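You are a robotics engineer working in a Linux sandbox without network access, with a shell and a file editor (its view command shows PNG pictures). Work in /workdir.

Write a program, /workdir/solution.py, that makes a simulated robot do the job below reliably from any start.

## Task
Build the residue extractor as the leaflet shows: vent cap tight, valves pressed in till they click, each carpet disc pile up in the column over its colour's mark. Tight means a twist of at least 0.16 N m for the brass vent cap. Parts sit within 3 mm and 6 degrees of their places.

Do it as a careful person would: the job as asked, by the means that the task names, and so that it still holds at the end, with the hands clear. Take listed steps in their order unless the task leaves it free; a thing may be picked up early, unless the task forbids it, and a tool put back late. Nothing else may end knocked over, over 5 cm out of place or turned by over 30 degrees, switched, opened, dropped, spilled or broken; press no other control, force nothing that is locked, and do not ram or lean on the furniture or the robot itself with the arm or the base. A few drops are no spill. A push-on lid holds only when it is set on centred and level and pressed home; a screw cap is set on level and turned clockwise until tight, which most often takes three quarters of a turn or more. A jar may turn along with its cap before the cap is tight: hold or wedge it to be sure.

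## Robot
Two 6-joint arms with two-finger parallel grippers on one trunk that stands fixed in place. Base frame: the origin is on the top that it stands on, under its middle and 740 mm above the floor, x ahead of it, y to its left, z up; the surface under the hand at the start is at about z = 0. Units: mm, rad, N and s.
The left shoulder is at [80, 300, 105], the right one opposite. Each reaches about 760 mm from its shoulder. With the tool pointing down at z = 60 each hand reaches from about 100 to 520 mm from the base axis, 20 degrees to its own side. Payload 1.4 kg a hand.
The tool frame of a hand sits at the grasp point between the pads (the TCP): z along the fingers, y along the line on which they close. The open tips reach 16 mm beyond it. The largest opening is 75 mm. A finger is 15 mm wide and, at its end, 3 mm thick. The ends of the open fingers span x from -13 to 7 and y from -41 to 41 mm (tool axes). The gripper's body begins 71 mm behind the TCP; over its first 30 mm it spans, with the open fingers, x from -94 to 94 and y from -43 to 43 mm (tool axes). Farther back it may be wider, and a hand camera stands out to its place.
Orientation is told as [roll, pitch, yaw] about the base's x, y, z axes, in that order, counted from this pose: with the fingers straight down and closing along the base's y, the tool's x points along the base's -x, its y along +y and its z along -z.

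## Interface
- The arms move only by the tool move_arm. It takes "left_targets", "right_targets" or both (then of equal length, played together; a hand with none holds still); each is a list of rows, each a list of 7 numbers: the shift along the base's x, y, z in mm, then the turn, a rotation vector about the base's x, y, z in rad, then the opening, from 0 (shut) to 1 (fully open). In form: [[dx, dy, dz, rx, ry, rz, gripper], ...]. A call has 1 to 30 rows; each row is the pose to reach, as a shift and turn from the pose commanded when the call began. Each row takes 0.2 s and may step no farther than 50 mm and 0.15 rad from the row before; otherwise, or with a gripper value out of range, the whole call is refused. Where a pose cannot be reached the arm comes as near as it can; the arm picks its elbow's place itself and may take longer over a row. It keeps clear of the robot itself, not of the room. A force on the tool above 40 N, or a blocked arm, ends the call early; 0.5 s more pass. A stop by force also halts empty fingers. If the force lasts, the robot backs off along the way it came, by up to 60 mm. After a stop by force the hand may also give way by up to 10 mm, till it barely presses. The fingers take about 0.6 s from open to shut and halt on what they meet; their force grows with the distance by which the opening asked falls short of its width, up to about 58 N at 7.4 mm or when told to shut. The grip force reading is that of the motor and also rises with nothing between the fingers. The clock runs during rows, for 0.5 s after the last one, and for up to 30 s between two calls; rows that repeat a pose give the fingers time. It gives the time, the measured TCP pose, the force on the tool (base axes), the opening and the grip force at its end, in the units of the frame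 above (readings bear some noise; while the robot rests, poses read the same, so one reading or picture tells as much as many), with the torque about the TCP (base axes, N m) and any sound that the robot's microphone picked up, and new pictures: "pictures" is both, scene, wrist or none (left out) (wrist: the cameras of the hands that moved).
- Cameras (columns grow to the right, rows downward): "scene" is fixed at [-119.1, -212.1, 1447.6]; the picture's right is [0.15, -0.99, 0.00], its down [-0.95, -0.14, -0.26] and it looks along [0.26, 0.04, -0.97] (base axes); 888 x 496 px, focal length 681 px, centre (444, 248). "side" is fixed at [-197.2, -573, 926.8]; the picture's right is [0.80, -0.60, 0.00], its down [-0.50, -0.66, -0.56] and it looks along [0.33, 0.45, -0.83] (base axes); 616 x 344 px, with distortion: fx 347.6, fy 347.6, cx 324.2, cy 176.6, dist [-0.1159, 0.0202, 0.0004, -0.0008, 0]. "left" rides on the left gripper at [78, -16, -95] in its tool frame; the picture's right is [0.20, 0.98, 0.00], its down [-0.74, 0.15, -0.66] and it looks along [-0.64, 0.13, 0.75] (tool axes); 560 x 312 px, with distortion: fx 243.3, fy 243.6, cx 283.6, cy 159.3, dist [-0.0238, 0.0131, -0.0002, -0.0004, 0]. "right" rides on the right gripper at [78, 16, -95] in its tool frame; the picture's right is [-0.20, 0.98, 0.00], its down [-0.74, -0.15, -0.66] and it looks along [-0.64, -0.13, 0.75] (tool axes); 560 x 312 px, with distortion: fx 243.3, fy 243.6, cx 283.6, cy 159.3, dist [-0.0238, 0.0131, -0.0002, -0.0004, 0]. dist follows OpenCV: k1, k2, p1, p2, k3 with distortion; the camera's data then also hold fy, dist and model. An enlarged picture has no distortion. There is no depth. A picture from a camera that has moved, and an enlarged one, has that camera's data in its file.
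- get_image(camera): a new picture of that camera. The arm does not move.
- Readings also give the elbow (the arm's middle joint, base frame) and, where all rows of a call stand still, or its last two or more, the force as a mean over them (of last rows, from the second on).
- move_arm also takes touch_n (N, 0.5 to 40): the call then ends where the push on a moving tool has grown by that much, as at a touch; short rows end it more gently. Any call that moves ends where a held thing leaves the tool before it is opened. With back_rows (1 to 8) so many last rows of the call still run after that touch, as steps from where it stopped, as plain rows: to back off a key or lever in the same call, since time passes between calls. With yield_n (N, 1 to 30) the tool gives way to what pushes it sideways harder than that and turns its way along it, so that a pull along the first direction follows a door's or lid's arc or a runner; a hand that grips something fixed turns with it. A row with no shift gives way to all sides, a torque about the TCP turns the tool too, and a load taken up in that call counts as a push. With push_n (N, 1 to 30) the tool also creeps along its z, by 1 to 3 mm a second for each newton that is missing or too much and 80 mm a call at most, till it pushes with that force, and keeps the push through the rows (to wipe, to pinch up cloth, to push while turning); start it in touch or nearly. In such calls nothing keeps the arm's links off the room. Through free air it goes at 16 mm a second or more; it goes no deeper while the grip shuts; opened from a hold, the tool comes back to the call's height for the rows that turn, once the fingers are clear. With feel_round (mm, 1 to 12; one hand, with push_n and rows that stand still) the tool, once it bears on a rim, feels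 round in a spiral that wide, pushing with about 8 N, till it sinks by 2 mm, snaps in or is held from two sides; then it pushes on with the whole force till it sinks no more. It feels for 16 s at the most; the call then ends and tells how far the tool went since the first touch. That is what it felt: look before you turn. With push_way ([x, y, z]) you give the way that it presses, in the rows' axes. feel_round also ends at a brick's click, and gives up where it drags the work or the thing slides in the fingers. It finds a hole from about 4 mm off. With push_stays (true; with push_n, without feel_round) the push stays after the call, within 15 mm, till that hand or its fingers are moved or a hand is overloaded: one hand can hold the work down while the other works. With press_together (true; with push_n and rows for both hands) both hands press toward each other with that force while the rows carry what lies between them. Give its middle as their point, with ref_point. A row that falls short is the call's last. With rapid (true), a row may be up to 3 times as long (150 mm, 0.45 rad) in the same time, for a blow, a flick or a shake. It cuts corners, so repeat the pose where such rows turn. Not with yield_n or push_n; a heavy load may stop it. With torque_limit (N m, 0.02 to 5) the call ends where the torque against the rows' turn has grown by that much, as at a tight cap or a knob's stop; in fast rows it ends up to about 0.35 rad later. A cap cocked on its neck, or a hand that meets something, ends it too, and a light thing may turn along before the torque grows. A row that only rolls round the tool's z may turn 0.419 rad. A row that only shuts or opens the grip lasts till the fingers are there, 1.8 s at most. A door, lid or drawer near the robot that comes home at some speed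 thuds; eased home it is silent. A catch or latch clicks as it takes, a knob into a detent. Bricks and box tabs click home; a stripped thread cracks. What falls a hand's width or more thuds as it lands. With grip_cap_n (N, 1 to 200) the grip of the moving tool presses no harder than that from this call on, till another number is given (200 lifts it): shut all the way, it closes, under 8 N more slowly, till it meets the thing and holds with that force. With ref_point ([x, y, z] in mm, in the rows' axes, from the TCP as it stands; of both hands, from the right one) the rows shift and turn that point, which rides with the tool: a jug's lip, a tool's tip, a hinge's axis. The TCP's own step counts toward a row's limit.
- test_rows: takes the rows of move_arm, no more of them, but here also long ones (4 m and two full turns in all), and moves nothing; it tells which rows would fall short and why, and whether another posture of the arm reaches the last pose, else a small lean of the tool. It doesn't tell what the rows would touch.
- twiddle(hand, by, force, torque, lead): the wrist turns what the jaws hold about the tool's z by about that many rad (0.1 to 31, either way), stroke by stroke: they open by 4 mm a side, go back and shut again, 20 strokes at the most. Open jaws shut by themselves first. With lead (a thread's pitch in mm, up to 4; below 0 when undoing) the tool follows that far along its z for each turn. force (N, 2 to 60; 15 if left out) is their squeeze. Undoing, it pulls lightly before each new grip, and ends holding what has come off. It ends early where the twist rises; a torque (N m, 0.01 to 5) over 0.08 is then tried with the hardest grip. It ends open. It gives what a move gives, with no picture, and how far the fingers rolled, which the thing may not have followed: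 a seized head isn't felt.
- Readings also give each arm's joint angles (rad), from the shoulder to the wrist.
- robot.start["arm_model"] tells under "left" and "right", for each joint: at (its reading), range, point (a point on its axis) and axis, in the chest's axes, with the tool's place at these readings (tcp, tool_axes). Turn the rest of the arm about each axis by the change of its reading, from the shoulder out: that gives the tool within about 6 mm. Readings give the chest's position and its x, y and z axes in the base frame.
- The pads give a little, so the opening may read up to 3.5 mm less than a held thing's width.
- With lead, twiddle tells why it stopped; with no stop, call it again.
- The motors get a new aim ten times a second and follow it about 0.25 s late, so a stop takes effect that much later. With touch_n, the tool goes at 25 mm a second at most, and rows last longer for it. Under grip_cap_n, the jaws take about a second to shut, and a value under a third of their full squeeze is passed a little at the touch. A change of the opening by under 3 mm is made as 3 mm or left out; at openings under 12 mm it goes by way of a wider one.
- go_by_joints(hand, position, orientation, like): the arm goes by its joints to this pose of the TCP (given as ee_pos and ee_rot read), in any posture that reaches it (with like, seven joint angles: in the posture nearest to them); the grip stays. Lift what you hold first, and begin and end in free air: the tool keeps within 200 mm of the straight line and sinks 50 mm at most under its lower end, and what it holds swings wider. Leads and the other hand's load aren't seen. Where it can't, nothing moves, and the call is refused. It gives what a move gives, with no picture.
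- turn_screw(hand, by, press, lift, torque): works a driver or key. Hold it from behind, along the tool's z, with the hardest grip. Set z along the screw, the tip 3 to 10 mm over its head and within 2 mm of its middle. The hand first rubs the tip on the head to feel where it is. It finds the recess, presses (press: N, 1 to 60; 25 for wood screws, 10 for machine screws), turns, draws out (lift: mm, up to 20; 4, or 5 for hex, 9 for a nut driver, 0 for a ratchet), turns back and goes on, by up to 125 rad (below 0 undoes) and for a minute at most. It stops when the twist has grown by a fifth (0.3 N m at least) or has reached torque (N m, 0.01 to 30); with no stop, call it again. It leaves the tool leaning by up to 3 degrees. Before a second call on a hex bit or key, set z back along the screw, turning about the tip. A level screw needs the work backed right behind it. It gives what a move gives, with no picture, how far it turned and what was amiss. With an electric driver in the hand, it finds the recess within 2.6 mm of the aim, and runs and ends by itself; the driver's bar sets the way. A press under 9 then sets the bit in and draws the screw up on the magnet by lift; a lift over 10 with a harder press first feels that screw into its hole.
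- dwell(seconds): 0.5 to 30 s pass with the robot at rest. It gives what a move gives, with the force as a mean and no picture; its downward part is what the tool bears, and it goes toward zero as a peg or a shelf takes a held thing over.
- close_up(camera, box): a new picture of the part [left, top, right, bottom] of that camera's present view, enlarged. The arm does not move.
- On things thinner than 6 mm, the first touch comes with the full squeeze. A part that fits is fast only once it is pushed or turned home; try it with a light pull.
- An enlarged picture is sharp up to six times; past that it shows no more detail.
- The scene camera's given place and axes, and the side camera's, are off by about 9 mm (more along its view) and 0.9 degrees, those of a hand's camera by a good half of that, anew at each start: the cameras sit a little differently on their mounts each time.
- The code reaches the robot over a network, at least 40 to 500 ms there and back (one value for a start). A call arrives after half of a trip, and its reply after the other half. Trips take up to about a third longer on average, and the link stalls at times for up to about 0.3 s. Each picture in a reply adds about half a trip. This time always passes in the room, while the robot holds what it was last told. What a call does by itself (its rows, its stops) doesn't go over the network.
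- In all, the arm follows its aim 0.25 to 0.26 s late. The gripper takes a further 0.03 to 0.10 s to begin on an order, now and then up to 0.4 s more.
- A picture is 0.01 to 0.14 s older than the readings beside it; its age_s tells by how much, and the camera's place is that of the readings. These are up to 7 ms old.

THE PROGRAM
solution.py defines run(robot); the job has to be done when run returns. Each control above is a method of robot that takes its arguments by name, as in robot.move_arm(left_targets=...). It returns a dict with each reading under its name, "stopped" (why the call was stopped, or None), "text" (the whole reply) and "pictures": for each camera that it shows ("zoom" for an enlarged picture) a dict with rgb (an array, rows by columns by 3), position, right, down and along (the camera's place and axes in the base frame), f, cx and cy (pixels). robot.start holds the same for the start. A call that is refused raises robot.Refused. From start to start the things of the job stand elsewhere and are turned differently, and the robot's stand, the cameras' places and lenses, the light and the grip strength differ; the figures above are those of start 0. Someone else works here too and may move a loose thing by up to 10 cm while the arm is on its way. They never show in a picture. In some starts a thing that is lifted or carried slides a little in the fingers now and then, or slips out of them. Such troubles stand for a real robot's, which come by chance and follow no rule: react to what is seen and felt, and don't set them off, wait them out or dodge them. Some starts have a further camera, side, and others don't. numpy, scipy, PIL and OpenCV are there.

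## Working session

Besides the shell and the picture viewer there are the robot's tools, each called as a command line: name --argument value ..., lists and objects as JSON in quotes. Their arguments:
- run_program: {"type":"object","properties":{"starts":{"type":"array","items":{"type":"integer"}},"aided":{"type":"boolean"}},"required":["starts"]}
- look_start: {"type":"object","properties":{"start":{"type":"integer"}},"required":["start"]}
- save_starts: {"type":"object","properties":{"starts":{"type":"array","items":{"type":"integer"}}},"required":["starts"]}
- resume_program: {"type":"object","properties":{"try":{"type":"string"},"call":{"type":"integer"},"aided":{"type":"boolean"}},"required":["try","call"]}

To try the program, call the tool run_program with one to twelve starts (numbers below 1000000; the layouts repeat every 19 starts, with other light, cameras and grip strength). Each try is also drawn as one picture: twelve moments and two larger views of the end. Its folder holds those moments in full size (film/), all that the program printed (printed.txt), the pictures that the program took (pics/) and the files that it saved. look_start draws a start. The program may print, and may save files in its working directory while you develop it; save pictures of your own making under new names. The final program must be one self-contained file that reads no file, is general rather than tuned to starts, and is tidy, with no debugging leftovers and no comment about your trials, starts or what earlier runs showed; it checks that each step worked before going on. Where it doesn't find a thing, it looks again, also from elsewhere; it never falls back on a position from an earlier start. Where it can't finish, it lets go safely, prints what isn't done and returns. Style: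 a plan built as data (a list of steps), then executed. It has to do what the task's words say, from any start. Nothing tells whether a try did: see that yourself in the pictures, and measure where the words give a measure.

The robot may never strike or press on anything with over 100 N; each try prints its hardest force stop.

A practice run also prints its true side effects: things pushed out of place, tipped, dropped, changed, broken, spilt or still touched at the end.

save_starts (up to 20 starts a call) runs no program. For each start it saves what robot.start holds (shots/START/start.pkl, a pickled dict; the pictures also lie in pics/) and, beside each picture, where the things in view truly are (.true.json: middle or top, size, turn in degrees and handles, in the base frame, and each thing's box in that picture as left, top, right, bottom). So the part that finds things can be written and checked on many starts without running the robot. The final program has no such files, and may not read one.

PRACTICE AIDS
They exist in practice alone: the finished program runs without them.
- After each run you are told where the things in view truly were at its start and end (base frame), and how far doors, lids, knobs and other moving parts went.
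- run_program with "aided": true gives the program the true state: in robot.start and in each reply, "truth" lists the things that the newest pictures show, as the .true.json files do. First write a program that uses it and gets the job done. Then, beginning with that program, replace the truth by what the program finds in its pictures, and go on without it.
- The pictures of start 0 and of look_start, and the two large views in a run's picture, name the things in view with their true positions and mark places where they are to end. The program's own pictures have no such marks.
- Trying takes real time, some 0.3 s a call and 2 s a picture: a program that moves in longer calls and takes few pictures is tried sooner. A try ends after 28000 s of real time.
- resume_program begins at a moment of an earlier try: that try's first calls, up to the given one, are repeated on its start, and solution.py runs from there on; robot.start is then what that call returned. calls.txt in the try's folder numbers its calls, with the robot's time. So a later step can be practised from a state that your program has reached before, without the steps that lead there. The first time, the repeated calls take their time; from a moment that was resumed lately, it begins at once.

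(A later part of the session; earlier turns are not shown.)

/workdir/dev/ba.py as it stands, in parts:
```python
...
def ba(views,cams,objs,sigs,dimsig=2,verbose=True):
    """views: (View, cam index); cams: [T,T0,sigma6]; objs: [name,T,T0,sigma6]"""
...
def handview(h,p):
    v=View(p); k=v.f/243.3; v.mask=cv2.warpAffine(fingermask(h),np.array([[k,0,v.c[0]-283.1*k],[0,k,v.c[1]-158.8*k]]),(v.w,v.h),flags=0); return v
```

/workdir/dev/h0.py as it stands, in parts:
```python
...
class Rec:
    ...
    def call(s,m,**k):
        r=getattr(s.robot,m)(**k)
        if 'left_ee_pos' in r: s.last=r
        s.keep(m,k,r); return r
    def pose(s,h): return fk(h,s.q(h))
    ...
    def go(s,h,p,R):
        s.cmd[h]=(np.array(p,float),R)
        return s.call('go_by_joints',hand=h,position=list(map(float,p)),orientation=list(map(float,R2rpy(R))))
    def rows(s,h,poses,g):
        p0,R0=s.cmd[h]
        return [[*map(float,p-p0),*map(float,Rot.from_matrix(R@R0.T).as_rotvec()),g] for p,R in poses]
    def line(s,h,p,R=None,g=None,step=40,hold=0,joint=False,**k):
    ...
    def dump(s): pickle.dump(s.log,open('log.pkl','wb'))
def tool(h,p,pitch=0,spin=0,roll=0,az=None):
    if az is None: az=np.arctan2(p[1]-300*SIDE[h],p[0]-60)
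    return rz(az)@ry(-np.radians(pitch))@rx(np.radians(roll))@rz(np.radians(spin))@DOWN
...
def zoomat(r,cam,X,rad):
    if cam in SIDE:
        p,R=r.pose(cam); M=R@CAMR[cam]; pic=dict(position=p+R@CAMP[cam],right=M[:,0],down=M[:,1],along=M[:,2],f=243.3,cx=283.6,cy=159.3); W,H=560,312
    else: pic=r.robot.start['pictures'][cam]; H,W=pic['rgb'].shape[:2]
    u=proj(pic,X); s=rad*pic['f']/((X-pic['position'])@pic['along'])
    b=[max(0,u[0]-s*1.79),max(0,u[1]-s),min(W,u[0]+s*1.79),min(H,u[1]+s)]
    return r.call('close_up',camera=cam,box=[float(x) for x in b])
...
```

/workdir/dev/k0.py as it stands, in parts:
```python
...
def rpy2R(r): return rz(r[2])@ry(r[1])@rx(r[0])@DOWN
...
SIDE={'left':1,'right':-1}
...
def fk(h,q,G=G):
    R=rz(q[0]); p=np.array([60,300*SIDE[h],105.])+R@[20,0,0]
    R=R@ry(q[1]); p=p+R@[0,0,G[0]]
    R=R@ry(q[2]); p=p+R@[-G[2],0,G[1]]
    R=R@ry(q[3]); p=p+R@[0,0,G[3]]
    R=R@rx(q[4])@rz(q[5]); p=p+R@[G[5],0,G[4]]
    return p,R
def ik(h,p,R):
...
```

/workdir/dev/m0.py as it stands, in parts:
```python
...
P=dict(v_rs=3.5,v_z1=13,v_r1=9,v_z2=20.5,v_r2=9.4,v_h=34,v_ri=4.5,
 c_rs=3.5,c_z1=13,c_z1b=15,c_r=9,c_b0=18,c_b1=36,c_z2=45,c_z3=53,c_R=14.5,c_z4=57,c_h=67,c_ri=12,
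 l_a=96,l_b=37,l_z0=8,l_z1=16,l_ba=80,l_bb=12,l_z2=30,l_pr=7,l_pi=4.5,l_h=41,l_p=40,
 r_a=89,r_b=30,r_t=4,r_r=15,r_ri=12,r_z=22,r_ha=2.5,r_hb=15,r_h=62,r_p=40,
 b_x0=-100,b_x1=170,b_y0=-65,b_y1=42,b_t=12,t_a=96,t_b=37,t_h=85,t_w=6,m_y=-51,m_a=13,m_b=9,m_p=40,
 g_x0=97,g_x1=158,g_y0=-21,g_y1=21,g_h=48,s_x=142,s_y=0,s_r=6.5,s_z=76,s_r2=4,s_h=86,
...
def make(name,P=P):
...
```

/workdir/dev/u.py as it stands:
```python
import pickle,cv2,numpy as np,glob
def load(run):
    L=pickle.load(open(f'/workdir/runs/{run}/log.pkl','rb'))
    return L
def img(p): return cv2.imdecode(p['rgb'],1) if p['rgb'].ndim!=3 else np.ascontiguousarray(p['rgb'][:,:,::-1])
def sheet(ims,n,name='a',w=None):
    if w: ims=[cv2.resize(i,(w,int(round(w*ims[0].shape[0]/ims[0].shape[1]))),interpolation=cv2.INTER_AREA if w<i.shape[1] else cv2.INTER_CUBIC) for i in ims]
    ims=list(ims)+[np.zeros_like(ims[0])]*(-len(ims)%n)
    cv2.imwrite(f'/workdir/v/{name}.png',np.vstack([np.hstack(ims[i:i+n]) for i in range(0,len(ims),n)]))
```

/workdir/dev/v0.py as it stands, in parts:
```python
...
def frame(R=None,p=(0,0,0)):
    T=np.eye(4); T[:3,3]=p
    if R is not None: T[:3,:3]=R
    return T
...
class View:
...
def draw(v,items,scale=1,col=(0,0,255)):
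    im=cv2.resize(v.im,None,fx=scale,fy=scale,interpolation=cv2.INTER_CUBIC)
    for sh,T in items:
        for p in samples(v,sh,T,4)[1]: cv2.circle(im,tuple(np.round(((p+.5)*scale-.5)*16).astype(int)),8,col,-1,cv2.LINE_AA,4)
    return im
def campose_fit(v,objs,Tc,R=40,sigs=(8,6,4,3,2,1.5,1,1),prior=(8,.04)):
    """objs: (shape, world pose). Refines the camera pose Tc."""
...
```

View /workdir/v/a.png

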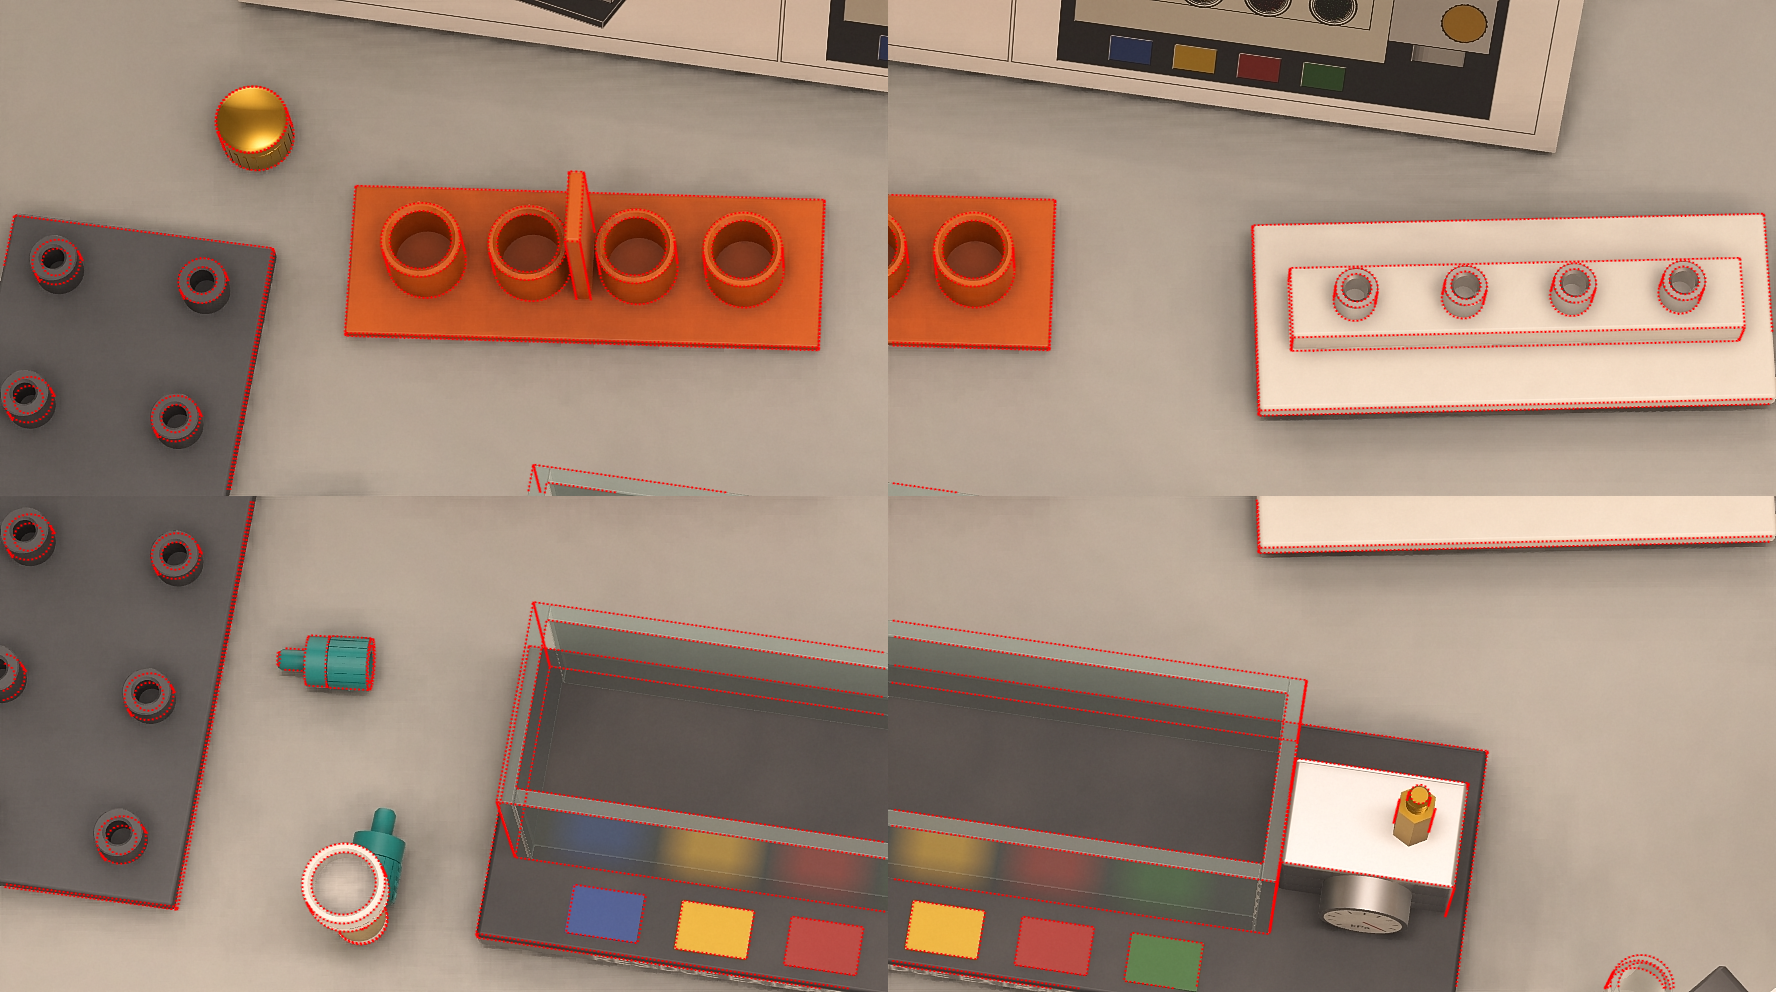

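```bash
cd /workdir/dev; cat > t3.py <<'E'
from ba import *
cams,objs,P0=pickle.load(open('st0.pkl','rb')); P.update(P0)
P.update(b_t=12,t_h=86,g_h=54,s_z=85,s_h=96,p_t=8,p_h=18,d_t=3,k_z=13,v_ri=4.5,l_pi=5)
for o in objs:
    if o[0] in('base','plate'): o[1]=frame(None,[-1.5,0,0])@o[1]
L=load('004_start0')
views=[(View(r['pictures']['zoom']),0) for m,k,r,c in L if m=='close_up' and k['camera']=='scene']
ba(views,cams,objs,[4,3,2,1.5,1],0)
sh=[(make(o[0]),o[1]) for o in objs]; info=[None]
for run in ('004_start0','003_start0'):
  for m,k,r,c in load(run):
    if m=='move_arm':
        for h in SIDE:
            if h in r['pictures']:
                v=handview(h,r['pictures'][h]); T,s,H=campose_fit(v,sh,v.T0,R=35,sigs=(4,3,2,1.5,1,1))
                good=s>.5
                if good: cams.append([T,v.T0,[15,15,15,.08,.08,.08]]); views.append((v,len(cams)-1)); info.append((run,h,ik(h,np.array(r[h+'_ee_pos']),rpy2R(r[h+'_ee_rot'])),r,c))
                else: print('bad',run,h,round(s,2),np.round(lg(inv(v.T0)@T),3))
    if m=='close_up' and k['camera'] in SIDE and good: views.append((handview(k['camera'],r['pictures']['zoom']),len(cams)-1))
sc,C=ba(views,cams,objs,[3,2,2,1.5,1.5,1.3,1.3,1,1],2)
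print(); print({k:round(float(x),1) for k,x in P.items()})
for i in range(1,len(cams)):
    h=info[i][1]; Tt=cams[i][0]@inv(frame(CAMR[h],CAMP[h])); p,R=fk(h,info[i][2])
    print(i,h,np.round(info[i][2],2),np.round(Tt[:3,3]-p,1),np.round(np.degrees(Rot.from_matrix(Tt[:3,:3]@R.T).as_rotvec()),1),[round(sc.get(j,0),2) for j,(v,ci) in enumerate(views) if ci==i])
pickle.dump((cams,objs,P,info,C),open('st1.pkl','wb'))
Z=[draw(v,[(make(o[0]),inv(cams[ci][0])@o[1]) for o in objs]) for v,ci in views if ci and v.f>250]
sheet(Z[:12],3,'a'); sheet(Z[12:],3,'b')
E
time python3 t3.py
```

```text
4 0.908; 3 0.895; 2 0.866; 1.5 0.839; 1 0.783; bad 004_start0 left 0.5 [ 3.660e+00  2.627e+00  7.357e+00 -1.700e-02 -5.000e-03  2.800e-02]
bad 004_start0 left 0 [0. 0. 0. 0. 0. 0.]
3 0.813; 2 0.79; 2 0.799; 1.5 0.775; 1.5 0.778; 1.3 0.764; 1.3 0.765; 1 0.721; 1 0.721; 
{'v_rs': 4.0, 'v_z1': 11.0, 'v_r1': 9.4, 'v_z2': 18.9, 'v_r2': 9.6, 'v_h': 33.9, 'v_ri': 9.1, 'c_rs': 3.1, 'c_z1': 17.3, 'c_z1b': 21.3, 'c_r': 9.5, 'c_b0': 21.3, 'c_b1': 37.2, 'c_z2': 47.4, 'c_z3': 54.6, 'c_R': 14.4, 'c_z4': 54.7, 'c_h': 66.1, 'c_ri': 11.1, 'l_a': 95.9, 'l_b': 36.9, 'l_z0': 8.0, 'l_z1': 13.5, 'l_ba': 83.4, 'l_bb': 13.8, 'l_z2': 27.7, 'l_pr': 7.7, 'l_pi': 5.3, 'l_h': 40.9, 'l_p': 40.0, 'r_a': 88.9, 'r_b': 29.8, 'r_t': 3.2, 'r_r': 14.7, 'r_ri': 11.4, 'r_z': 24.8, 'r_ha': 2.8, 'r_hb': 13.4, 'r_h': 61.5, 'r_p': 40.0, 'b_x0': -104.6, 'b_x1': 165.0, 'b_y0': -67.3, 'b_y1': 43.3, 'b_t': 14.5, 't_a': 95.9, 't_b': 36.9, 't_h': 86.7, 't_w': 5.9, 'm_y': -53.0, 'm_a': 13.1, 'm_b': 9.1, 'm_p': 40.0, 'g_x0': 96.2, 'g_x1': 158.0, 'g_y0': -19.2, 'g_y1': 19.6, 'g_h': 49.2, 's_x': 140.1, 's_y': -0.1, 's_r': 6.6, 's_z': 85.0, 's_r2': 3.6, 's_h': 91.4, 'k_r': 13.7, 'k_z': 12.9, 'k_r2': 13.5, 'k_h': 16.6, 'i_r': 11.0, 'i_h': 55.9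, 'i_b0': 36.4, 'i_b1': 47.5, 'i_ri': 7.9, 'd_r': 10.4, 'd_t': 2.5, 'd_h': 13.0, 'p_a': 102.2, 'p_b': 49.8, 'p_t': 7.0, 'p_px': 54.0, 'p_py': 28.2, 'p_r': 8.8, 'p_ri': 4.4, 'p_h': 19.2}
1 right [ 0.18 -0.2   2.04  1.07  0.32  0.96] [ 2.3 -1.7  1.5] [ 0.4  2.8 -1. ] [np.float64(0.68), np.float64(0.61)]
2 right [-0.32 -0.51  2.16  1.04 -0.09  0.7 ] [2.9 3.5 1.4] [ 2.2  2.7 -1.2] [np.float64(0.64), np.float64(0.62)]
3 right [-0.72 -0.01  1.9   0.86 -0.17 -0.45] [ 6.  11.  -0.5] [ 3.6  1.2 -0.3] [np.float64(0.74), np.float64(0.53)]
4 right [-0.52  0.55  1.14  1.35 -0.01  0.73] [ 2.6 -2.2  1.9] [4.7 0.4 0.1] [np.float64(0.63), np.float64(0.53)]
5 right [-0.17 -0.23  2.2   0.51 -0.11  0.02] [ 0.6  2.4 -0.9] [ 1.9  4.4 -0.5] [np.float64(0.78), np.float64(0.43)]
6 right [-0.19  0.4   1.36  1.33 -0.1  -0.68] [1.3 7.5 6.7] [ 1.6  2.8 -1.2] [np.float64(0.74), 0]
7 right [ 0.05 -0.02  1.93  0.69 -0.05 -0.51] [-3.   2.  -2.3] [ 1.2  3.7 -0.6] [np.float64(0.77), np.float64(0.81)]
8 right [ 0.15  0.48  1.24  1.41 -0.12 -0.77] [-1.4 -0.5  6.3] [ 0.1  3.  -1.6] [np.float64(0.69), np.float64(0.77)]
9 right [ 0.06 -1.02  2.59  0.59 -0.12  0.68] [ 0.2 -0.3 -5.8] [ 0.7  3.2 -0.2] [np.float64(0.62), np.float64(0.61)]
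10 right [ 0.17  0.07  1.8   1.27  0.04 -0.17] [1.8 1.3 5.6] [ 0.5  2.5 -1.7] [np.float64(0.75), np.float64(0.8)]
11 right [ 0.91 -0.24  2.17  0.62  0.09  0.12] [  0.1 -11.4  -3.9] [-2.   2.8 -0.5] [np.float64(0.63), np.float64(0.67)]
12 right [ 0.34  0.12  1.72  1.22 -0.45  0.26] [ 3.9 -3.8  6.4] [-1.   3.2 -1.1] [np.float64(0.69), np.float64(0.78)]
13 right [ 0.3  -0.28  2.09  1.28 -0.44 -1.65] [-3.6 -6.4  3.3] [-0.6  3.8 -1. ] [np.float64(0.63), np.float64(0.67)]
14 right [ 0.83 -0.17  2.03  1.39  0.04 -0.82] [-0.5 -7.7  5.1] [-1.7  2.5 -1.6] [np.float64(0.76), np.float64(0.71)]
15 right [-0.74  0.04  1.6   1.17  0.01 -0.01] [ 3.7  9.8 -1.8] [ 3.3 -0.2 -0.4] [np.float64(0.81)]
16 left [-0.35 -0.43  2.29  0.58  0.13  0.57] [ 9.3 -2.   4.4] [ 0.1 -1.5 -0.5] [np.float64(0.66), np.float64(0.75)]
17 left [-0.76  0.47  1.27  1.36  0.09  0.51] [ 7.7 -8.4 -6.7] [-1.  -1.  -0.7] [np.float64(0.69), np.float64(0.77)]
18 left [-0.11 -0.46  2.32  0.45  0.13 -0.29] [4.7 6.3 2.3] [ 0.2 -1.6 -0.9] [np.float64(0.65), np.float64(0.65)]
19 left [ 0.02  0.38  1.32  1.38  0.07 -0.7 ] [ 0.2  7.5 -5.2] [-0.6 -1.4 -1.1] [np.float64(0.81), np.float64(0.84)]
20 left [-0.35 -0.22  2.19  0.45 -0.19  0.32] [7.5 1.  5.1] [ 0.2 -1.  -0.6] [np.float64(0.7), np.float64(0.75)]
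21 left [-0.59  0.03  2.05  0.31 -0.18  1.51] [ 2.1 -9.7  4.2] [ 0.2 -1.6 -0.6] [np.float64(0.67), np.float64(0.65)]
22 left [-0.62  0.75  0.75  1.28  0.09 -0.83] [ 5.2  4.7 -5.9] [-0.4 -0.8 -0.7] [np.float64(0.83), np.float64(0.85)]
23 left [-0.25 -0.23  2.1   1.    0.44  0.95] [ 8.3 -6.8 -0.5] [-0.2 -1.9 -1. ] [np.float64(0.61), np.float64(0.71)]
24 left [-0.53  0.09  1.77  1.15  0.06  0.63] [ 8.5 -5.9 -4. ] [-0.9 -1.1 -0.8] [np.float64(0.68), np.float64(0.72)]
25 right [ 0.    0.14  1.59  1.38 -0.27 -0.91] [-1.6  2.   6.7] [ 0.7  3.1 -1.3] [np.float64(0.64)]
26 right [ 0.84  0.02  1.75  1.03  0.45 -0.59] [-2.3 -6.8 -4.3] [-1.6  2.7 -0.6] [np.float64(0.73)]
27 right [ 0.28 -0.    1.79  1.29 -0.08 -0.48] [-0.7 -0.6  4.7] [-0.2  3.  -1.1] [np.float64(0.7)]
28 right [ 0.2  -0.22  1.77  1.11 -0.08 -0.49] [-4.5  0.8 -1. ] [ 0.5  3.6 -0.7] [np.float64(0.7)]
29 right [ 0.26 -0.08  1.81  1.04  0.15 -0.  ] [-1.5 -0.7  1.7] [ 0.4  3.1 -0.8] [np.float64(0.76)]
30 right [-0.05 -0.22  1.93  1.   -0.15  0.58] [0.9 1.3 1.2] [ 0.9  3.2 -0.9] [np.float64(0.7)]
31 right [-0.02 -0.34  1.96  1.12  0.34  0.84] [1.9 1.8 0.7] [ 0.8  2.6 -1. ] [np.float64(0.75)]
32 right [-0.22 -0.21  1.97  1.11 -0.15  0.4 ] [2.3 3.6 4.4] [ 1.6  2.9 -1.1] [np.float64(0.74)]
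33 right [ 0.64  0.29  1.32  1.33 -0.35 -0.44] [ 0.1 -8.6  3.6] [-2.   3.3 -1.3] [np.float64(0.67)]
34 right [ 0.14  0.26  1.33  1.34 -0.23 -0.18] [0.3 0.7 4.5] [ 0.3  3.9 -1.1] [np.float64(0.72)]
35 right [ 0.33 -0.15  1.83  1.04 -0.26  0.83] [ 2.7 -7.   0.2] [-0.7  3.2 -1.1] [np.float64(0.74)]
36 right [ 0.61  0.15  1.67  0.89 -0.32 -1.36] [ -4.3 -13.2  -4. ] [-1.8  3.9 -1.1] [np.float64(0.65)]
37 right [0.95 0.05 1.57 1.14 0.2  0.13] [ 0.2 -8.9 -2.7] [-2.3  2.6 -0.8] [np.float64(0.71)]
38 right [ 0.5   0.39  1.27  1.23 -0.31  0.03] [ 0.5 -5.8  3.3] [-1.4  3.5 -1.3] [np.float64(0.67)]
39 right [ 0.28 -0.16  1.67  1.33  0.16  0.67] [ 1.  -0.4  2.5] [ 0.1  3.  -0.6] [np.float64(0.71)]
40 right [ 0.01  0.2   1.52  1.29 -0.02 -0.22] [-0.2  4.   5.5] [ 0.7  3.1 -1.2] [np.float64(0.72)]
41 left [-0.53  0.36  1.26  1.28 -0.06 -0.83] [ 3.8  4.5 -4.3] [-0.4 -0.8 -0.7] [np.float64(0.8)]
42 left [-0.47  0.54  0.99  1.32  0.28 -0.8 ] [ 2.7  2.7 -7. ] [-0.2 -1.5 -0.8] [np.float64(0.81)]
43 left [-0.62 -0.12  1.92  0.98 -0.28  0.05] [ 8.4 -0.5 -0.1] [-0.3 -0.8 -0.6] [np.float64(0.71)]
44 left [-1.1   0.04  1.76  1.01 -0.21  0.46] [  6.1 -10.   -1.1] [-0.5 -0.7 -0.7] [np.float64(0.65)]
45 left [-0.59  0.12  1.5   1.4  -0.26  0.43] [ 7.3 -5.1 -3.4] [-0.7 -1.1 -0.9] [np.float64(0.72)]
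46 left [-0.55  0.18  1.51  0.93  0.22  0.54] [ 7.3 -7.5  1. ] [-0.2 -1.5 -0.9] [np.float64(0.66)]
47 left [-0.38  0.01  1.68  0.93 -0.13 -1.14] [ 0.4  2.9 -2.8] [ 0.3 -0.6 -0.9] [np.float64(0.77)]
48 left [-0.57  0.54  1.09  1.17  0.26 -0.48] [ 7.8  2.9 -6. ] [-0.3 -1.3 -0.5] [np.float64(0.79)]
49 left [-0.58 -0.07  1.72  1.18 -0.04  0.71] [ 7.7 -7.4 -0.8] [-0.6 -1.1 -0.7] [np.float64(0.69)]
50 left [-1.06  0.5   0.96  1.4  -0.22  1.18] [  0.2 -14.2  -3.8] [-0.5 -0.5 -0.8] [np.float64(0.68)]
51 left [-0.97  0.01  1.8   0.98  0.02  1.07] [  0.9 -13.8  -1.2] [-0.5 -1.2 -1.1] [np.float64(0.63)]
52 left [-0.4   0.32  1.27  1.19  0.32 -0.94] [ 1.7  3.3 -6.5] [-0.1 -1.5 -0.9] [np.float64(0.81)]
53 left [-0.93  0.4   1.07  1.34  0.29  0.09] [ 7.3 -7.6 -5.3] [-0.9 -1.1 -0.7] [np.float64(0.71)]
54 left [-1.   -0.07  1.84  1.04 -0.4  -0.17] [ 7.4 -3.5 -1. ] [-0.2 -0.6 -0.6] [np.float64(0.64)]
55 left [-0.37 -0.17  1.76  1.31 -0.07 -0.77] [ 1.5  6.9 -5.6] [-0.5 -1.6 -1.1] [np.float64(0.74)]
56 left [-0.37 -0.06  1.81  0.95  0.11  0.34] [ 8.6 -2.   0.8] [-0.  -1.4 -0.9] [np.float64(0.68)]
real	0m45.371s
user	0m47.101s
sys	0m0.656s
```

```bash
cd /workdir/dev; cat > t4.py <<'E'
from ba import *
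from scipy.optimize import least_squares
np.set_printoptions(suppress=True,linewidth=200)
cams,objs,P,info,C=pickle.load(open('st1.pkl','rb'))
def torques(h,q):
    R=rz(q[0]); p=np.array([60,300*SIDE[h],105.])+R@[20,0,0]; J=[(p,R[:,1])]; M=[]
    R=R@ry(q[1]); M.append((1.2,p+R@[0,0,130])); p=p+R@[0,0,264]; J.append((p,R[:,1]))
    R=R@ry(q[2]); M.append((1.,p+R@[-50,0,125])); p=p+R@[-60,0,245]; J.append((p,R[:,1]))
    R=R@ry(q[3]); M.append((.45,p+R@[-30,0,60])); p=p+R@[0,0,74]; J.append((p,R[:,0]))
    R=R@rx(q[4]); M.append((.4,p+R@[0,0,5])); J.append((p,R[:,2])); R=R@rz(q[5]); M.append((.7,p+R@[15,0,70]))
    return np.array([0]+[sum(np.cross(c-p,[0,0,-9.81*m])@a for m,c in M[i:]) for i,(p,a) in enumerate(J)])/1000
for h in SIDE:
    I=[i for i in range(1,len(cams)) if info[i][1]==h]
    Q=[info[i][2] for i in I]; TQ=[torques(h,q) for q in Q]; D=[np.clip((ik(h,*info[i][4][h])-info[i][2])/[.004,.01,.01,.01,.01,.008],-1,1) for i in I]
    W=[np.linalg.cholesky(np.linalg.inv(C[6*i:6*i+6,6*i:6*i+6]+np.diag([.3]*3+[.001]*3)**2)).T for i in I]
    for use in ('om','omc','omcb','omcs','omcbsl'):
        def pred(x,j):
            q=Q[j]+x[:6]
            if 'c' in use: q=q+x[12:18]*TQ[j]
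            if 'b' in use: q=q+x[18:24]*D[j]
            if 's' in use: q=q+x[24:30]*np.tanh(TQ[j]/.05)
            p,R=fk(h,q,G+(x[30:36]*100 if 'l' in use else 0))
            return frame(R,p)@frame(CAMR[h],CAMP[h])@ex(x[6:12]*[300,300,300,1,1,1])
        def res(x): return np.r_[np.concatenate([W[j]@lg(inv(cams[i][0])@pred(x,j)) for j,i in enumerate(I)]),x/.03]
        x=least_squares(res,np.zeros(36),loss='soft_l1').x
        E=np.array([lg(inv(cams[i][0])@pred(x,j)) for j,i in enumerate(I)])
        tcp=inv(frame(CAMR[h],CAMP[h]))[:3,3]; Et=E[:,:3]+np.cross(E[:,3:],tcp)
        print(h,use,'cam',np.round(E[:,:3].std(0),2),'tcp',np.round(Et.std(0),2),np.round(np.degrees(E[:,3:].std(0)),2))
        print('   off',np.round(np.degrees(x[:6]),2),'mount',np.round(x[6:9]*300,1),np.round(np.degrees(x[9:12]),2),*[(n,np.round(np.degrees(x[a:a+6]) if n!='l' else x[a:a+6]*100,2)) for n,a in zip('cbsl',(12,18,24,30)) if n in use])
    print(np.round(np.min(TQ,0),2),np.round(np.max(TQ,0),2))
E
time python3 t4.py
```

```text
left om cam [1.96 1.62 1.39] tcp [1.56 1.25 1.39] [0.32 0.3  0.3 ]
   off [-0.31 -0.29  0.87 -1.4   0.21  0.45] mount [4.8 3.1 6.1] [-0.17  0.11  0.19]
left omc cam [1.53 1.59 1.22] tcp [1.22 0.97 1.22] [0.38 0.24 0.22]
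   off [-0.23 -1.75  2.55 -1.97  0.31  0.5 ] mount [4.6 4.  7.5] [0.3  0.13 0.28] ('c', array([ 0.  ,  0.11, -0.18,  0.38,  0.73, -3.03]))
left omcb cam [1.61 1.34 1.07] tcp [1.2  0.8  1.06] [0.31 0.23 0.21]
   off [-0.27 -1.68  3.56 -1.92  0.25  0.5 ] mount [4.8 3.8 7.6] [0.14 0.1  0.24] ('c', array([ 0.  ,  0.11, -0.38,  0.51,  0.44, -3.94])) ('b', array([-0.17, -0.06,  0.01, -0.04, -0.18, -0.03]))
left omcs cam [1.54 1.6  1.22] tcp [1.22 0.97 1.22] [0.38 0.25 0.21]
   off [-0.23 -0.87  1.31 -1.97  0.32  0.5 ] mount [4.6 4.  7.5] [0.3  0.13 0.28] ('c', array([ 0.  ,  0.11, -0.19,  0.4 ,  0.52, -0.73])) ('s', array([-0.  , -0.87,  1.31, -0.01,  0.04, -0.16]))
left omcbsl cam [1.44 1.25 1.09] tcp [1.09 0.72 1.09] [0.31 0.2  0.2 ]
   off [-0.24 -0.53  0.51 -1.72  0.3   0.51] mount [4.6 4.3 6.1] [0.11 0.14 0.3 ] ('c', array([-0.  ,  0.08, -0.11,  0.42, -0.49, -0.71])) ('b', array([-0.18, -0.05, -0.01, -0.03, -0.17, -0.02])) ('s', array([-0.  , -0.53,  0.51,  0.46,  0.11, -0.19])) ('l', array([ 0.19, -1.96, -1.92,  2.76,  0.14, -0.6 ]))
[ 0.    2.71  5.22  0.1  -0.22 -0.07] [ 0.   11.01  6.31  1.17  0.19  0.05]
right om cam [3.96 4.03 2.81] tcp [4.32 3.85 2.81] [0.59 0.58 0.35]
   off [-0.81  2.35 -1.22  1.97 -0.49  0.34] mount [ 3.2  5.8 -4.8] [0.07 0.19 0.3 ]
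right omc cam [3.67 3.7  2.28] tcp [4.16 3.18 2.28] [0.64 0.51 0.32]
   off [-0.68  2.72 -9.92  3.47 -0.37  0.41] mount [ 2.6  1.5 -0.9] [0.08 0.25 0.51] ('c', array([-0.  , -0.08,  1.33, -0.42,  1.2 , -0.75]))
right omcb cam [3.31 3.55 2.13] tcp [3.85 3.02 2.13] [0.62 0.5  0.33]
   off [-0.66  2.81 -8.18  2.61 -0.41  0.41] mount [ 2.9  3.6 -2.7] [0.05 0.19 0.43] ('c', array([ 0.  , -0.1 ,  1.14, -0.07,  0.76, -3.09])) ('b', array([-0.24, -0.12, -0.14,  0.09, -0.06, -0.21]))
right omcs cam [3.64 3.68 2.36] tcp [4.04 3.17 2.36] [0.62 0.47 0.34]
   off [-0.7   2.49 -4.76  3.18 -0.37  0.42] mount [ 2.9  1.8 -1.6] [0.17 0.26 0.51] ('c', array([ 0.  , -0.1 ,  1.28, -0.27,  5.8 ,  0.76])) ('s', array([ 0.  ,  0.36, -4.76,  0.05, -0.57,  0.05]))
right omcbsl cam [3.51 3.04 2.05] tcp [3.9  2.75 2.05] [0.53 0.5  0.33]
   off [-0.58 -0.07 -1.32  2.55 -0.4   0.45] mount [ 2.6  3.9 -3.1] [0.03 0.16 0.48] ('c', array([0.  , 0.03, 0.49, 0.88, 2.94, 0.43])) ('b', array([-0.23, -0.14, -0.12,  0.1 , -0.07, -0.22])) ('s', array([-0.  ,  0.13, -1.32, -0.18, -0.32, -0.23])) ('l', array([ 0.79,  8.75,  4.07,  4.28, -0.51, -0.14]))
[ 0.   -0.67  5.05 -0.1  -0.26 -0.06] [0.   9.57 6.27 1.32 0.24 0.05]
real	0m16.492s
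user	0m16.632s
sys	0m0.040s
```

```bash
cd /workdir/dev; cat >> h0.py <<'E'
def jac(h,q):
    p,R=fk(h,q); J=[]
    for i in range(6):
        d=np.zeros(6); d[i]=1e-5; p2,R2=fk(h,q+d); J.append(np.r_[(p2-p)/1e-2,Rot.from_matrix(R2@R.T).as_rotvec()/1e-5])
    return np.array(J).T
E
cat > t5.py <<'E'
from v0 import *
np.set_printoptions(suppress=True,linewidth=200,precision=3)
for run in ('003_start0','003_start19','003_start38'):
  L=load(run)
  for h in SIDE:
    D=[];T=[];Q=[]
    for m,k,r,c in L[3:]:
        if h+'_targets' in k and h+'_mean force' in r:
            q=ik(h,np.array(r[h+'_ee_pos']),rpy2R(r[h+'_ee_rot'])); D.append(ik(h,*c[h])-q); T.append(jac(h,q).T@np.r_[r[h+'_mean force'],r[h+'_moment']]); Q.append(q)
    D=np.array(D);T=np.array(T)
    F=np.array([np.r_[np.polyfit(D[:,i],T[:,i],1),np.std(T[:,i]-np.polyval(np.polyfit(D[:,i],T[:,i],1),D[:,i]))] for i in range(6)]); print(run,h,F[:,0],F[:,1],F[:,2])
E
python3 t5.py
cat > ../solution.py <<'E'
import sys,os,time; sys.path.insert(0,'/workdir/dev')
from h0 import *
np.set_printoptions(suppress=True,linewidth=200,precision=1)
def run(robot):
    r=Rec(robot); rng=np.random.default_rng(0); f=open('out.txt','w'); h='right'
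    try:
        p=np.array([330,-200,170]); r.go(h,p,tool(h,p,20)); q0=ik(h,*r.cmd[h])
        def to(q,n=1,hold=0):
            P=[fk(h,q)]*(1+hold); rows=r.rows(h,P,1); r.cmd[h]=P[-1]; a=r.call('move_arm',right_targets=rows)
            print('cmd',(q-q0)*1000,'q',(r.q(h)-q0)*1000,a['time_s'],file=f)
        for a in list(range(0,48,4))+list(range(40,-36,-6)):
            to(q0+a*.001*np.array([.4,1,1,1,1,.7]))
        for i in range(3):
            a=r.call('dwell',seconds=2); print('dwell',(r.q(h)-q0)*1000,file=f)
        for i in range(4):
            to(q0-.032*np.array([.4,1,1,1,1,.7]),hold=3)
        to(q0)
        for i in range(2):
            a=r.call('dwell',seconds=2); print('dwell',(r.q(h)-q0)*1000,file=f)
        for t in range(6):
            qt=q0+rng.normal(0,.02,6)
            P=[fk(h,qt+a*np.array([.4,1,1,1,1,.7])) for a in (.032,-.029,.026,-.023,.02,-.017,.014,0)]; rows=r.rows(h,P,1); r.cmd[h]=P[-1]; a=r.call('move_arm',right_targets=rows)
            print('dither err',(r.q(h)-qt)*1000,r.pose(h)[0]-fk(h,qt)[0],a['time_s'],file=f)
    finally: r.dump()
E
```

```text
003_start0 left [-37.051  30.871 -89.988  36.215  -2.524  -6.531] [-0.136  0.25   0.247  0.239  0.013  0.045] [0.479 0.691 0.573 1.123 0.141 0.223]
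003_start0 right [-35.131  14.867 -84.407  13.702   0.057  -4.976] [0.086 0.247 0.025 0.038 0.023 0.033] [0.274 0.566 0.561 1.038 0.133 0.106]
003_start19 left [-21.915  37.785 -81.197  32.184  -2.52   -7.889] [-0.203  0.193  0.247  0.257  0.032  0.046] [0.476 0.616 0.961 1.165 0.14  0.204]
003_start19 right [-27.412  17.201 -84.677   5.166   0.409  -3.999] [ 0.103  0.145 -0.156 -0.034  0.003  0.041] [0.286 0.516 0.753 1.117 0.127 0.115]
003_start38 left [-31.255  26.913 -87.38   35.746  -2.353  -5.705] [-0.115  0.256  0.156  0.234  0.009  0.039] [0.45  0.788 0.845 1.09  0.12  0.217]
003_start38 right [-30.276  12.347 -87.444  10.465  -0.467  -5.55 ] [ 0.086  0.24  -0.066  0.01  -0.     0.038] [0.293 0.604 0.661 1.06  0.136 0.125]
```

run_program --starts '[0]'

```text
start 0: the program crashed; ended at 41 s after 37 calls; force stops 0; side effects: none; picture: runs/005_start0/film.png
truly, at the start (base frame, mm): orange vial rack middle [435.0, -8.0, 31.0], turned -83.0 degrees; white extractor lid middle [452.0, -270.0, 21.0], turned -80.0 degrees; collecting vial middle [157.0, -217.0, 28.0], turned -144.0 degrees; filter column middle [489.0, 264.0, 34.0], turned -159.0 degrees; blue carpet disc middle [206.0, -507.0, 7.0], turned -50.0 degrees; collecting vial middle [134.0, -425.0, 28.0], turned 143.0 degrees; filter column middle [402.0, 263.0, 34.0], turned 126.0 degrees; yellow carpet disc middle [401.0, -402.0, 10.0], turned -180.0 degrees; collecting vial middle [139.0, -99.0, 28.0], turned 180.0 degrees; filter column middle [222.0, 36.0, 34.0], turned -166.0 degrees; red carpet disc middle [454.0, -411.0, 7.0], turned -65.0 degrees; collecting vial middle [244.0, -337.0, 28.0], turned -111.0 degrees; filter column middle [95.0, 114.0, 34.0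], turned 6.0 degrees; green carpet disc middle [420.0, -458.0, 7.0], turned 37.0 degrees; teal flow valve middle [179.0, -35.0, 10.0], turned -144.0 degrees; teal flow valve middle [318.0, 69.0, 10.0], turned -85.0 degrees
truly, at the end (base frame, mm): orange vial rack middle [435.0, -8.0, 31.0], turned -83.0 degrees; white extractor lid middle [452.0, -270.0, 21.0], turned -80.0 degrees; collecting vial middle [157.0, -217.0, 28.0], turned -144.0 degrees; filter column middle [489.0, 264.0, 34.0], turned -159.0 degrees; blue carpet disc middle [206.0, -507.0, 7.0], turned -50.0 degrees; collecting vial middle [134.0, -425.0, 28.0], turned 143.0 degrees; filter column middle [402.0, 263.0, 34.0], turned 126.0 degrees; yellow carpet disc middle [401.0, -402.0, 10.0], turned -180.0 degrees; collecting vial middle [139.0, -99.0, 28.0], turned 180.0 degrees; filter column middle [222.0, 36.0, 34.0], turned -166.0 degrees; red carpet disc middle [454.0, -411.0, 7.0], turned -65.0 degrees; collecting vial middle [244.0, -337.0, 28.0], turned -111.0 degrees; filter column middle [95.0, 114.0, 34.0], turned 6.0 degrees; green carpet disc middle [420.0, -458.0, 7.0], turned 37.0 degrees; teal flow valve middle [179.0, -35.0, 10.0], turned -144.0 degrees; teal flow valve middle [318.0, 69.0, 10.0], turned -85.0 degrees
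Traceback (most recent call last):
  File "solution.py", line 22, in run
    P=[fk(h,qt+a*np.array([.4,1,1,1,1,.7])) for a in (.032,-.029,.026,-.023,.02,-.017,.014,0)]; rows=r.rows(h,P,1); r.cmd[h]=P[-1]; a=r.call('move_arm',right_targets=rows)
                                                                                                                                      ~~~~~~^^^^^^^^^^^^^^^^^^^^^^^^^^^^^^^
  File "/workdir/dev/h0.py", line 11, in call
    r=getattr(s.robot,m)(**k)
Refused: row 2 steps farther than a row can; nothing moved
```

```bash
cd /workdir; cat runs/005_start0/out.txt
```

```text
cmd [0. 0. 0. 0. 0. 0.] q [ -2.   -1.2 -21.3  24.4 -12.7  11.9] 2.0
cmd [1.6 4.  4.  4.  4.  2.8] q [ -0.7  -0.8  -9.8  19.5 -12.3  13.2] 2.8
cmd [3.2 8.  8.  8.  8.  5.6] q [ 0.7 -1.2 -5.6 18.7 -5.9 14.5] 3.6
cmd [ 4.8 12.  12.  12.  12.   8.4] q [ 1.2 -1.  -0.1 18.1 -3.8 15. ] 4.4
cmd [ 6.4 16.  16.  16.  16.  11.2] q [ 1.4  1.2 -2.1 19.9 -0.4 13.4] 5.2
cmd [ 8. 20. 20. 20. 20. 14.] q [ 1.5  6.1  2.6 19.3  2.5 13.5] 6.0
cmd [ 9.6 24.  24.  24.  24.  16.8] q [ 2.4  5.4  8.7 19.1  6.7 14.4] 6.8
cmd [11.2 28.  28.  28.  28.  19.6] q [ 3.2 13.3 11.2 19.7  9.8 15.2] 7.6
cmd [12.8 32.  32.  32.  32.  22.4] q [ 2.6 14.1 20.1 20.   9.4 14.6] 8.4
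cmd [14.4 36.  36.  36.  36.  25.2] q [ 3.9 16.7 24.  18.6 15.7 15.9] 9.2
cmd [16. 40. 40. 40. 40. 28.] q [ 5.2 24.7 26.2 19.5 20.9 17.2] 10.1
cmd [17.6 44.  44.  44.  44.  30.8] q [12.  27.3 27.3 26.  30.5 20. ] 10.8
cmd [16. 40. 40. 40. 40. 28.] q [11.9 27.1 27.5 26.  31.5 19.9] 11.7
cmd [13.6 34.  34.  34.  34.  23.8] q [11.3 27.2 26.6 26.8 30.6 20.3] 12.5
cmd [11.2 28.  28.  28.  28.  19.6] q [10.1 27.5 26.4 26.8 30.2 19.1] 13.3
cmd [ 8.8 22.  22.  22.  22.  15.4] q [ 8.6 26.7 26.9 25.  30.2 18.6] 14.1
cmd [ 6.4 16.  16.  16.  16.  11.2] q [ 6.8 26.4 26.  25.1 28.2 18.8] 14.9
cmd [ 4. 10. 10. 10. 10.  7.] q [ 6.5 26.1 25.1 26.3 26.2 18.5] 15.7
cmd [1.6 4.  4.  4.  4.  2.8] q [ 5.5 25.9 23.5 21.  23.5 15.6] 16.5
cmd [-0.8 -2.  -2.  -2.  -2.  -1.4] q [ 4.5 19.6 16.1 15.5 15.6 11.6] 17.3
cmd [-3.2 -8.  -8.  -8.  -8.  -5.6] q [ 4.5 17.   7.4 12.7 11.5  7.8] 18.2
cmd [ -5.6 -14.  -14.  -14.  -14.   -9.8] q [3.3 6.  5.6 4.4 1.6 4.7] 19.0
cmd [ -8. -20. -20. -20. -20. -14.] q [ 1.4  1.9 -0.9 -0.9 -4.7 -1.8] 19.8
cmd [-10.4 -26.  -26.  -26.  -26.  -18.2] q [ 1.  -1.3 -6.9 -5.7 -3.8 -2.1] 20.6
cmd [-12.8 -32.  -32.  -32.  -32.  -22.4] q [ -6.5  -8.4 -15.4 -10.9 -18.4 -10.9] 21.4
dwell [ -5.6  -9.2 -19.7 -14.8 -18.2 -10.1]
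dwell [ -5.7  -9.6 -20.4 -14.8 -17.8  -9.2]
dwell [ -6.1 -11.1 -21.  -14.7 -18.   -9.5]
cmd [-12.8 -32.  -32.  -32.  -32.  -22.4] q [ -6.2 -10.7 -21.8 -14.3 -18.   -9.7] 30.6
cmd [-12.8 -32.  -32.  -32.  -32.  -22.4] q [ -6.3 -12.4 -20.7 -15.7 -18.5 -10.7] 32.0
cmd [-12.8 -32.  -32.  -32.  -32.  -22.4] q [ -6.4 -11.9 -21.9 -15.  -18.5 -10.8] 33.5
cmd [-12.8 -32.  -32.  -32.  -32.  -22.4] q [ -7.1 -12.9 -20.2 -17.7 -18.8 -11.5] 34.9
cmd [0. 0. 0. 0. 0. 0.] q [ -1.2 -11.6 -17.  -16.3 -14.7  -8.8] 35.7
dwell [  0.2 -11.  -14.5 -16.4 -12.1  -7.5]
dwell [  0.1 -10.2 -14.4 -15.2 -12.1  -7.6]
```

```bash
cd /workdir/dev; cat > ../solution.py <<'E'
import sys,os,time; sys.path.insert(0,'/workdir/dev')
from h0 import *
np.set_printoptions(suppress=True,linewidth=200,precision=1)
def run(robot):
    r=Rec(robot); rng=np.random.default_rng(0); f=open('out.txt','w'); h='left'
    try:
        p=np.array([300,-520,170]); r.go('right',[380,-300,170],tool('right',[380,-300,170],20)); r.line('right',p,tool('right',p,20),joint=True)
        p=np.array([380,300,170]); r.go(h,p,tool(h,p,20))
        p=np.array([330,-100,290]); r.line(h,[380,100,260],tool(h,[380,100,260],50),joint=True)
        for spin,g in ((0,1),(0,0),(90,0),(-90,0),(-90,1)):
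            R=tool(h,p,90,spin); r.line(h,p,R,joint=True,g=g,hold=5); P,R=r.pose(h)
            zoomat(r,'scene',P+R@[0,0,-110],150); zoomat(r,'scene',P+R@[0,0,-30],55)
        for spin in (0,): 
            R=tool(h,p,90,spin); r.line(h,p,R,joint=True,g=1,hold=5)
        for g in (1,.6,.3,0):
            r.line(h,p,R,g=g,hold=5,pictures='wrist'); zoomat(r,h,r.pose(h)[0]+R@[0,0,5],30)
        r.line(h,[380,100,260],tool(h,[380,100,260],50),joint=True)
        p=np.array([380,300,170]); r.line(h,p,tool(h,p,20),joint=True); r.line('right',[380,-300,170],tool('right',[380,-300,170],20),joint=True)
        h='right'; p,R=r.cmd[h]
        for g in (1,.6,.3,0):
            r.line(h,p,R,g=g,hold=5,pictures='wrist'); zoomat(r,h,r.pose(h)[0]+R@[0,0,5],30)
    finally: r.dump()
E
```

```text
(no output)
```

run_program --starts '[0]' --aided true

```text
start 0: the program ran to its end; ended at 53 s after 39 calls; force stops 0; side effects: none; picture: runs/006_start0/film.png
truly, at the start (base frame, mm): orange vial rack middle [435.0, -8.0, 31.0], turned -83.0 degrees; white extractor lid middle [452.0, -270.0, 21.0], turned -80.0 degrees; collecting vial middle [157.0, -217.0, 28.0], turned -144.0 degrees; filter column middle [489.0, 264.0, 34.0], turned -159.0 degrees; blue carpet disc middle [206.0, -507.0, 7.0], turned -50.0 degrees; collecting vial middle [134.0, -425.0, 28.0], turned 143.0 degrees; filter column middle [402.0, 263.0, 34.0], turned 126.0 degrees; yellow carpet disc middle [401.0, -402.0, 10.0], turned -180.0 degrees; collecting vial middle [139.0, -99.0, 28.0], turned 180.0 degrees; filter column middle [222.0, 36.0, 34.0], turned -166.0 degrees; red carpet disc middle [454.0, -411.0, 7.0], turned -65.0 degrees; collecting vial middle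 [244.0, -337.0, 28.0], turned -111.0 degrees; filter column middle [95.0, 114.0, 34.0], turned 6.0 degrees; green carpet disc middle [420.0, -458.0, 7.0], turned 37.0 degrees; teal flow valve middle [179.0, -35.0, 10.0], turned -144.0 degrees; teal flow valve middle [318.0, 69.0, 10.0], turned -85.0 degrees
truly, at the end (base frame, mm): orange vial rack middle [435.0, -8.0, 31.0], turned -83.0 degrees; white extractor lid middle [452.0, -270.0, 21.0], turned -80.0 degrees; collecting vial middle [157.0, -217.0, 28.0], turned -144.0 degrees; filter column middle [489.0, 264.0, 34.0], turned -159.0 degrees; blue carpet disc middle [206.0, -507.0, 7.0], turned -50.0 degrees; collecting vial middle [134.0, -425.0, 28.0], turned 143.0 degrees; filter column middle [402.0, 263.0, 34.0], turned 126.0 degrees; yellow carpet disc middle [401.0, -402.0, 10.0], turned -180.0 degrees; collecting vial middle [139.0, -99.0, 28.0], turned 180.0 degrees; filter column middle [222.0, 36.0, 34.0], turned -166.0 degrees; red carpet disc middle [454.0, -411.0, 7.0], turned -65.0 degrees; collecting vial middle [244.0, -337.0, 28.0], turned -111.0 degrees; filter column middle [95.0, 114.0, 34.0], turned 6.0 degrees; green carpet disc middle [420.0, -458.0, 7.0], turned 37.0 degrees; teal flow valve middle [179.0, -35.0, 10.0], turned -144.0 degrees; teal flow valve middle [318.0, 69.0, 10.0], turned -85.0 degrees
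```

```bash
cd /workdir/dev; cat > t6.py <<'E'
from ba import *
L=load('006_start0'); Z=[];Y=[]
cams=pickle.load(open('st1.pkl','rb'))[0]
for m,k,r,c in L:
    if 'left_ee_pos' in r: last=r
    if m=='close_up':
        v=View(r['pictures']['zoom'])
        if k['camera']=='scene':
            q=ik('left',np.array(last['left_ee_pos']),rpy2R(last['left_ee_rot']))+np.radians([-0.23,-1.75+.6,2.55-1,-1.97,0.31,0.5])*0; p,R=fk('left',q); T=inv(cams[0][0])@frame(R,p); im=v.im.copy()
            st=50 if v.f<2200 else 10; a=0 if abs(T[2,0])<.7 else 1
            for z in range(-300,21,st):
                for w in range(-100,101,st):
                    X=np.zeros(3); X[2]=z; X[a]=w; u=v.px(ap(T,X)); cv2.circle(im,tuple(u.astype(int)),4 if z==0 and w==0 else 1,(0,255,255) if w>0 else (0,0,255),-1)
            Z.append(im)
        else: Y.append(v.im)
sheet([Z[i] for i in (0,1,2,3,4,5,6,7)],2,'a'); sheet(Y,4,'b',w=440)
E
python3 t6.py
```

```text
(no output)
```

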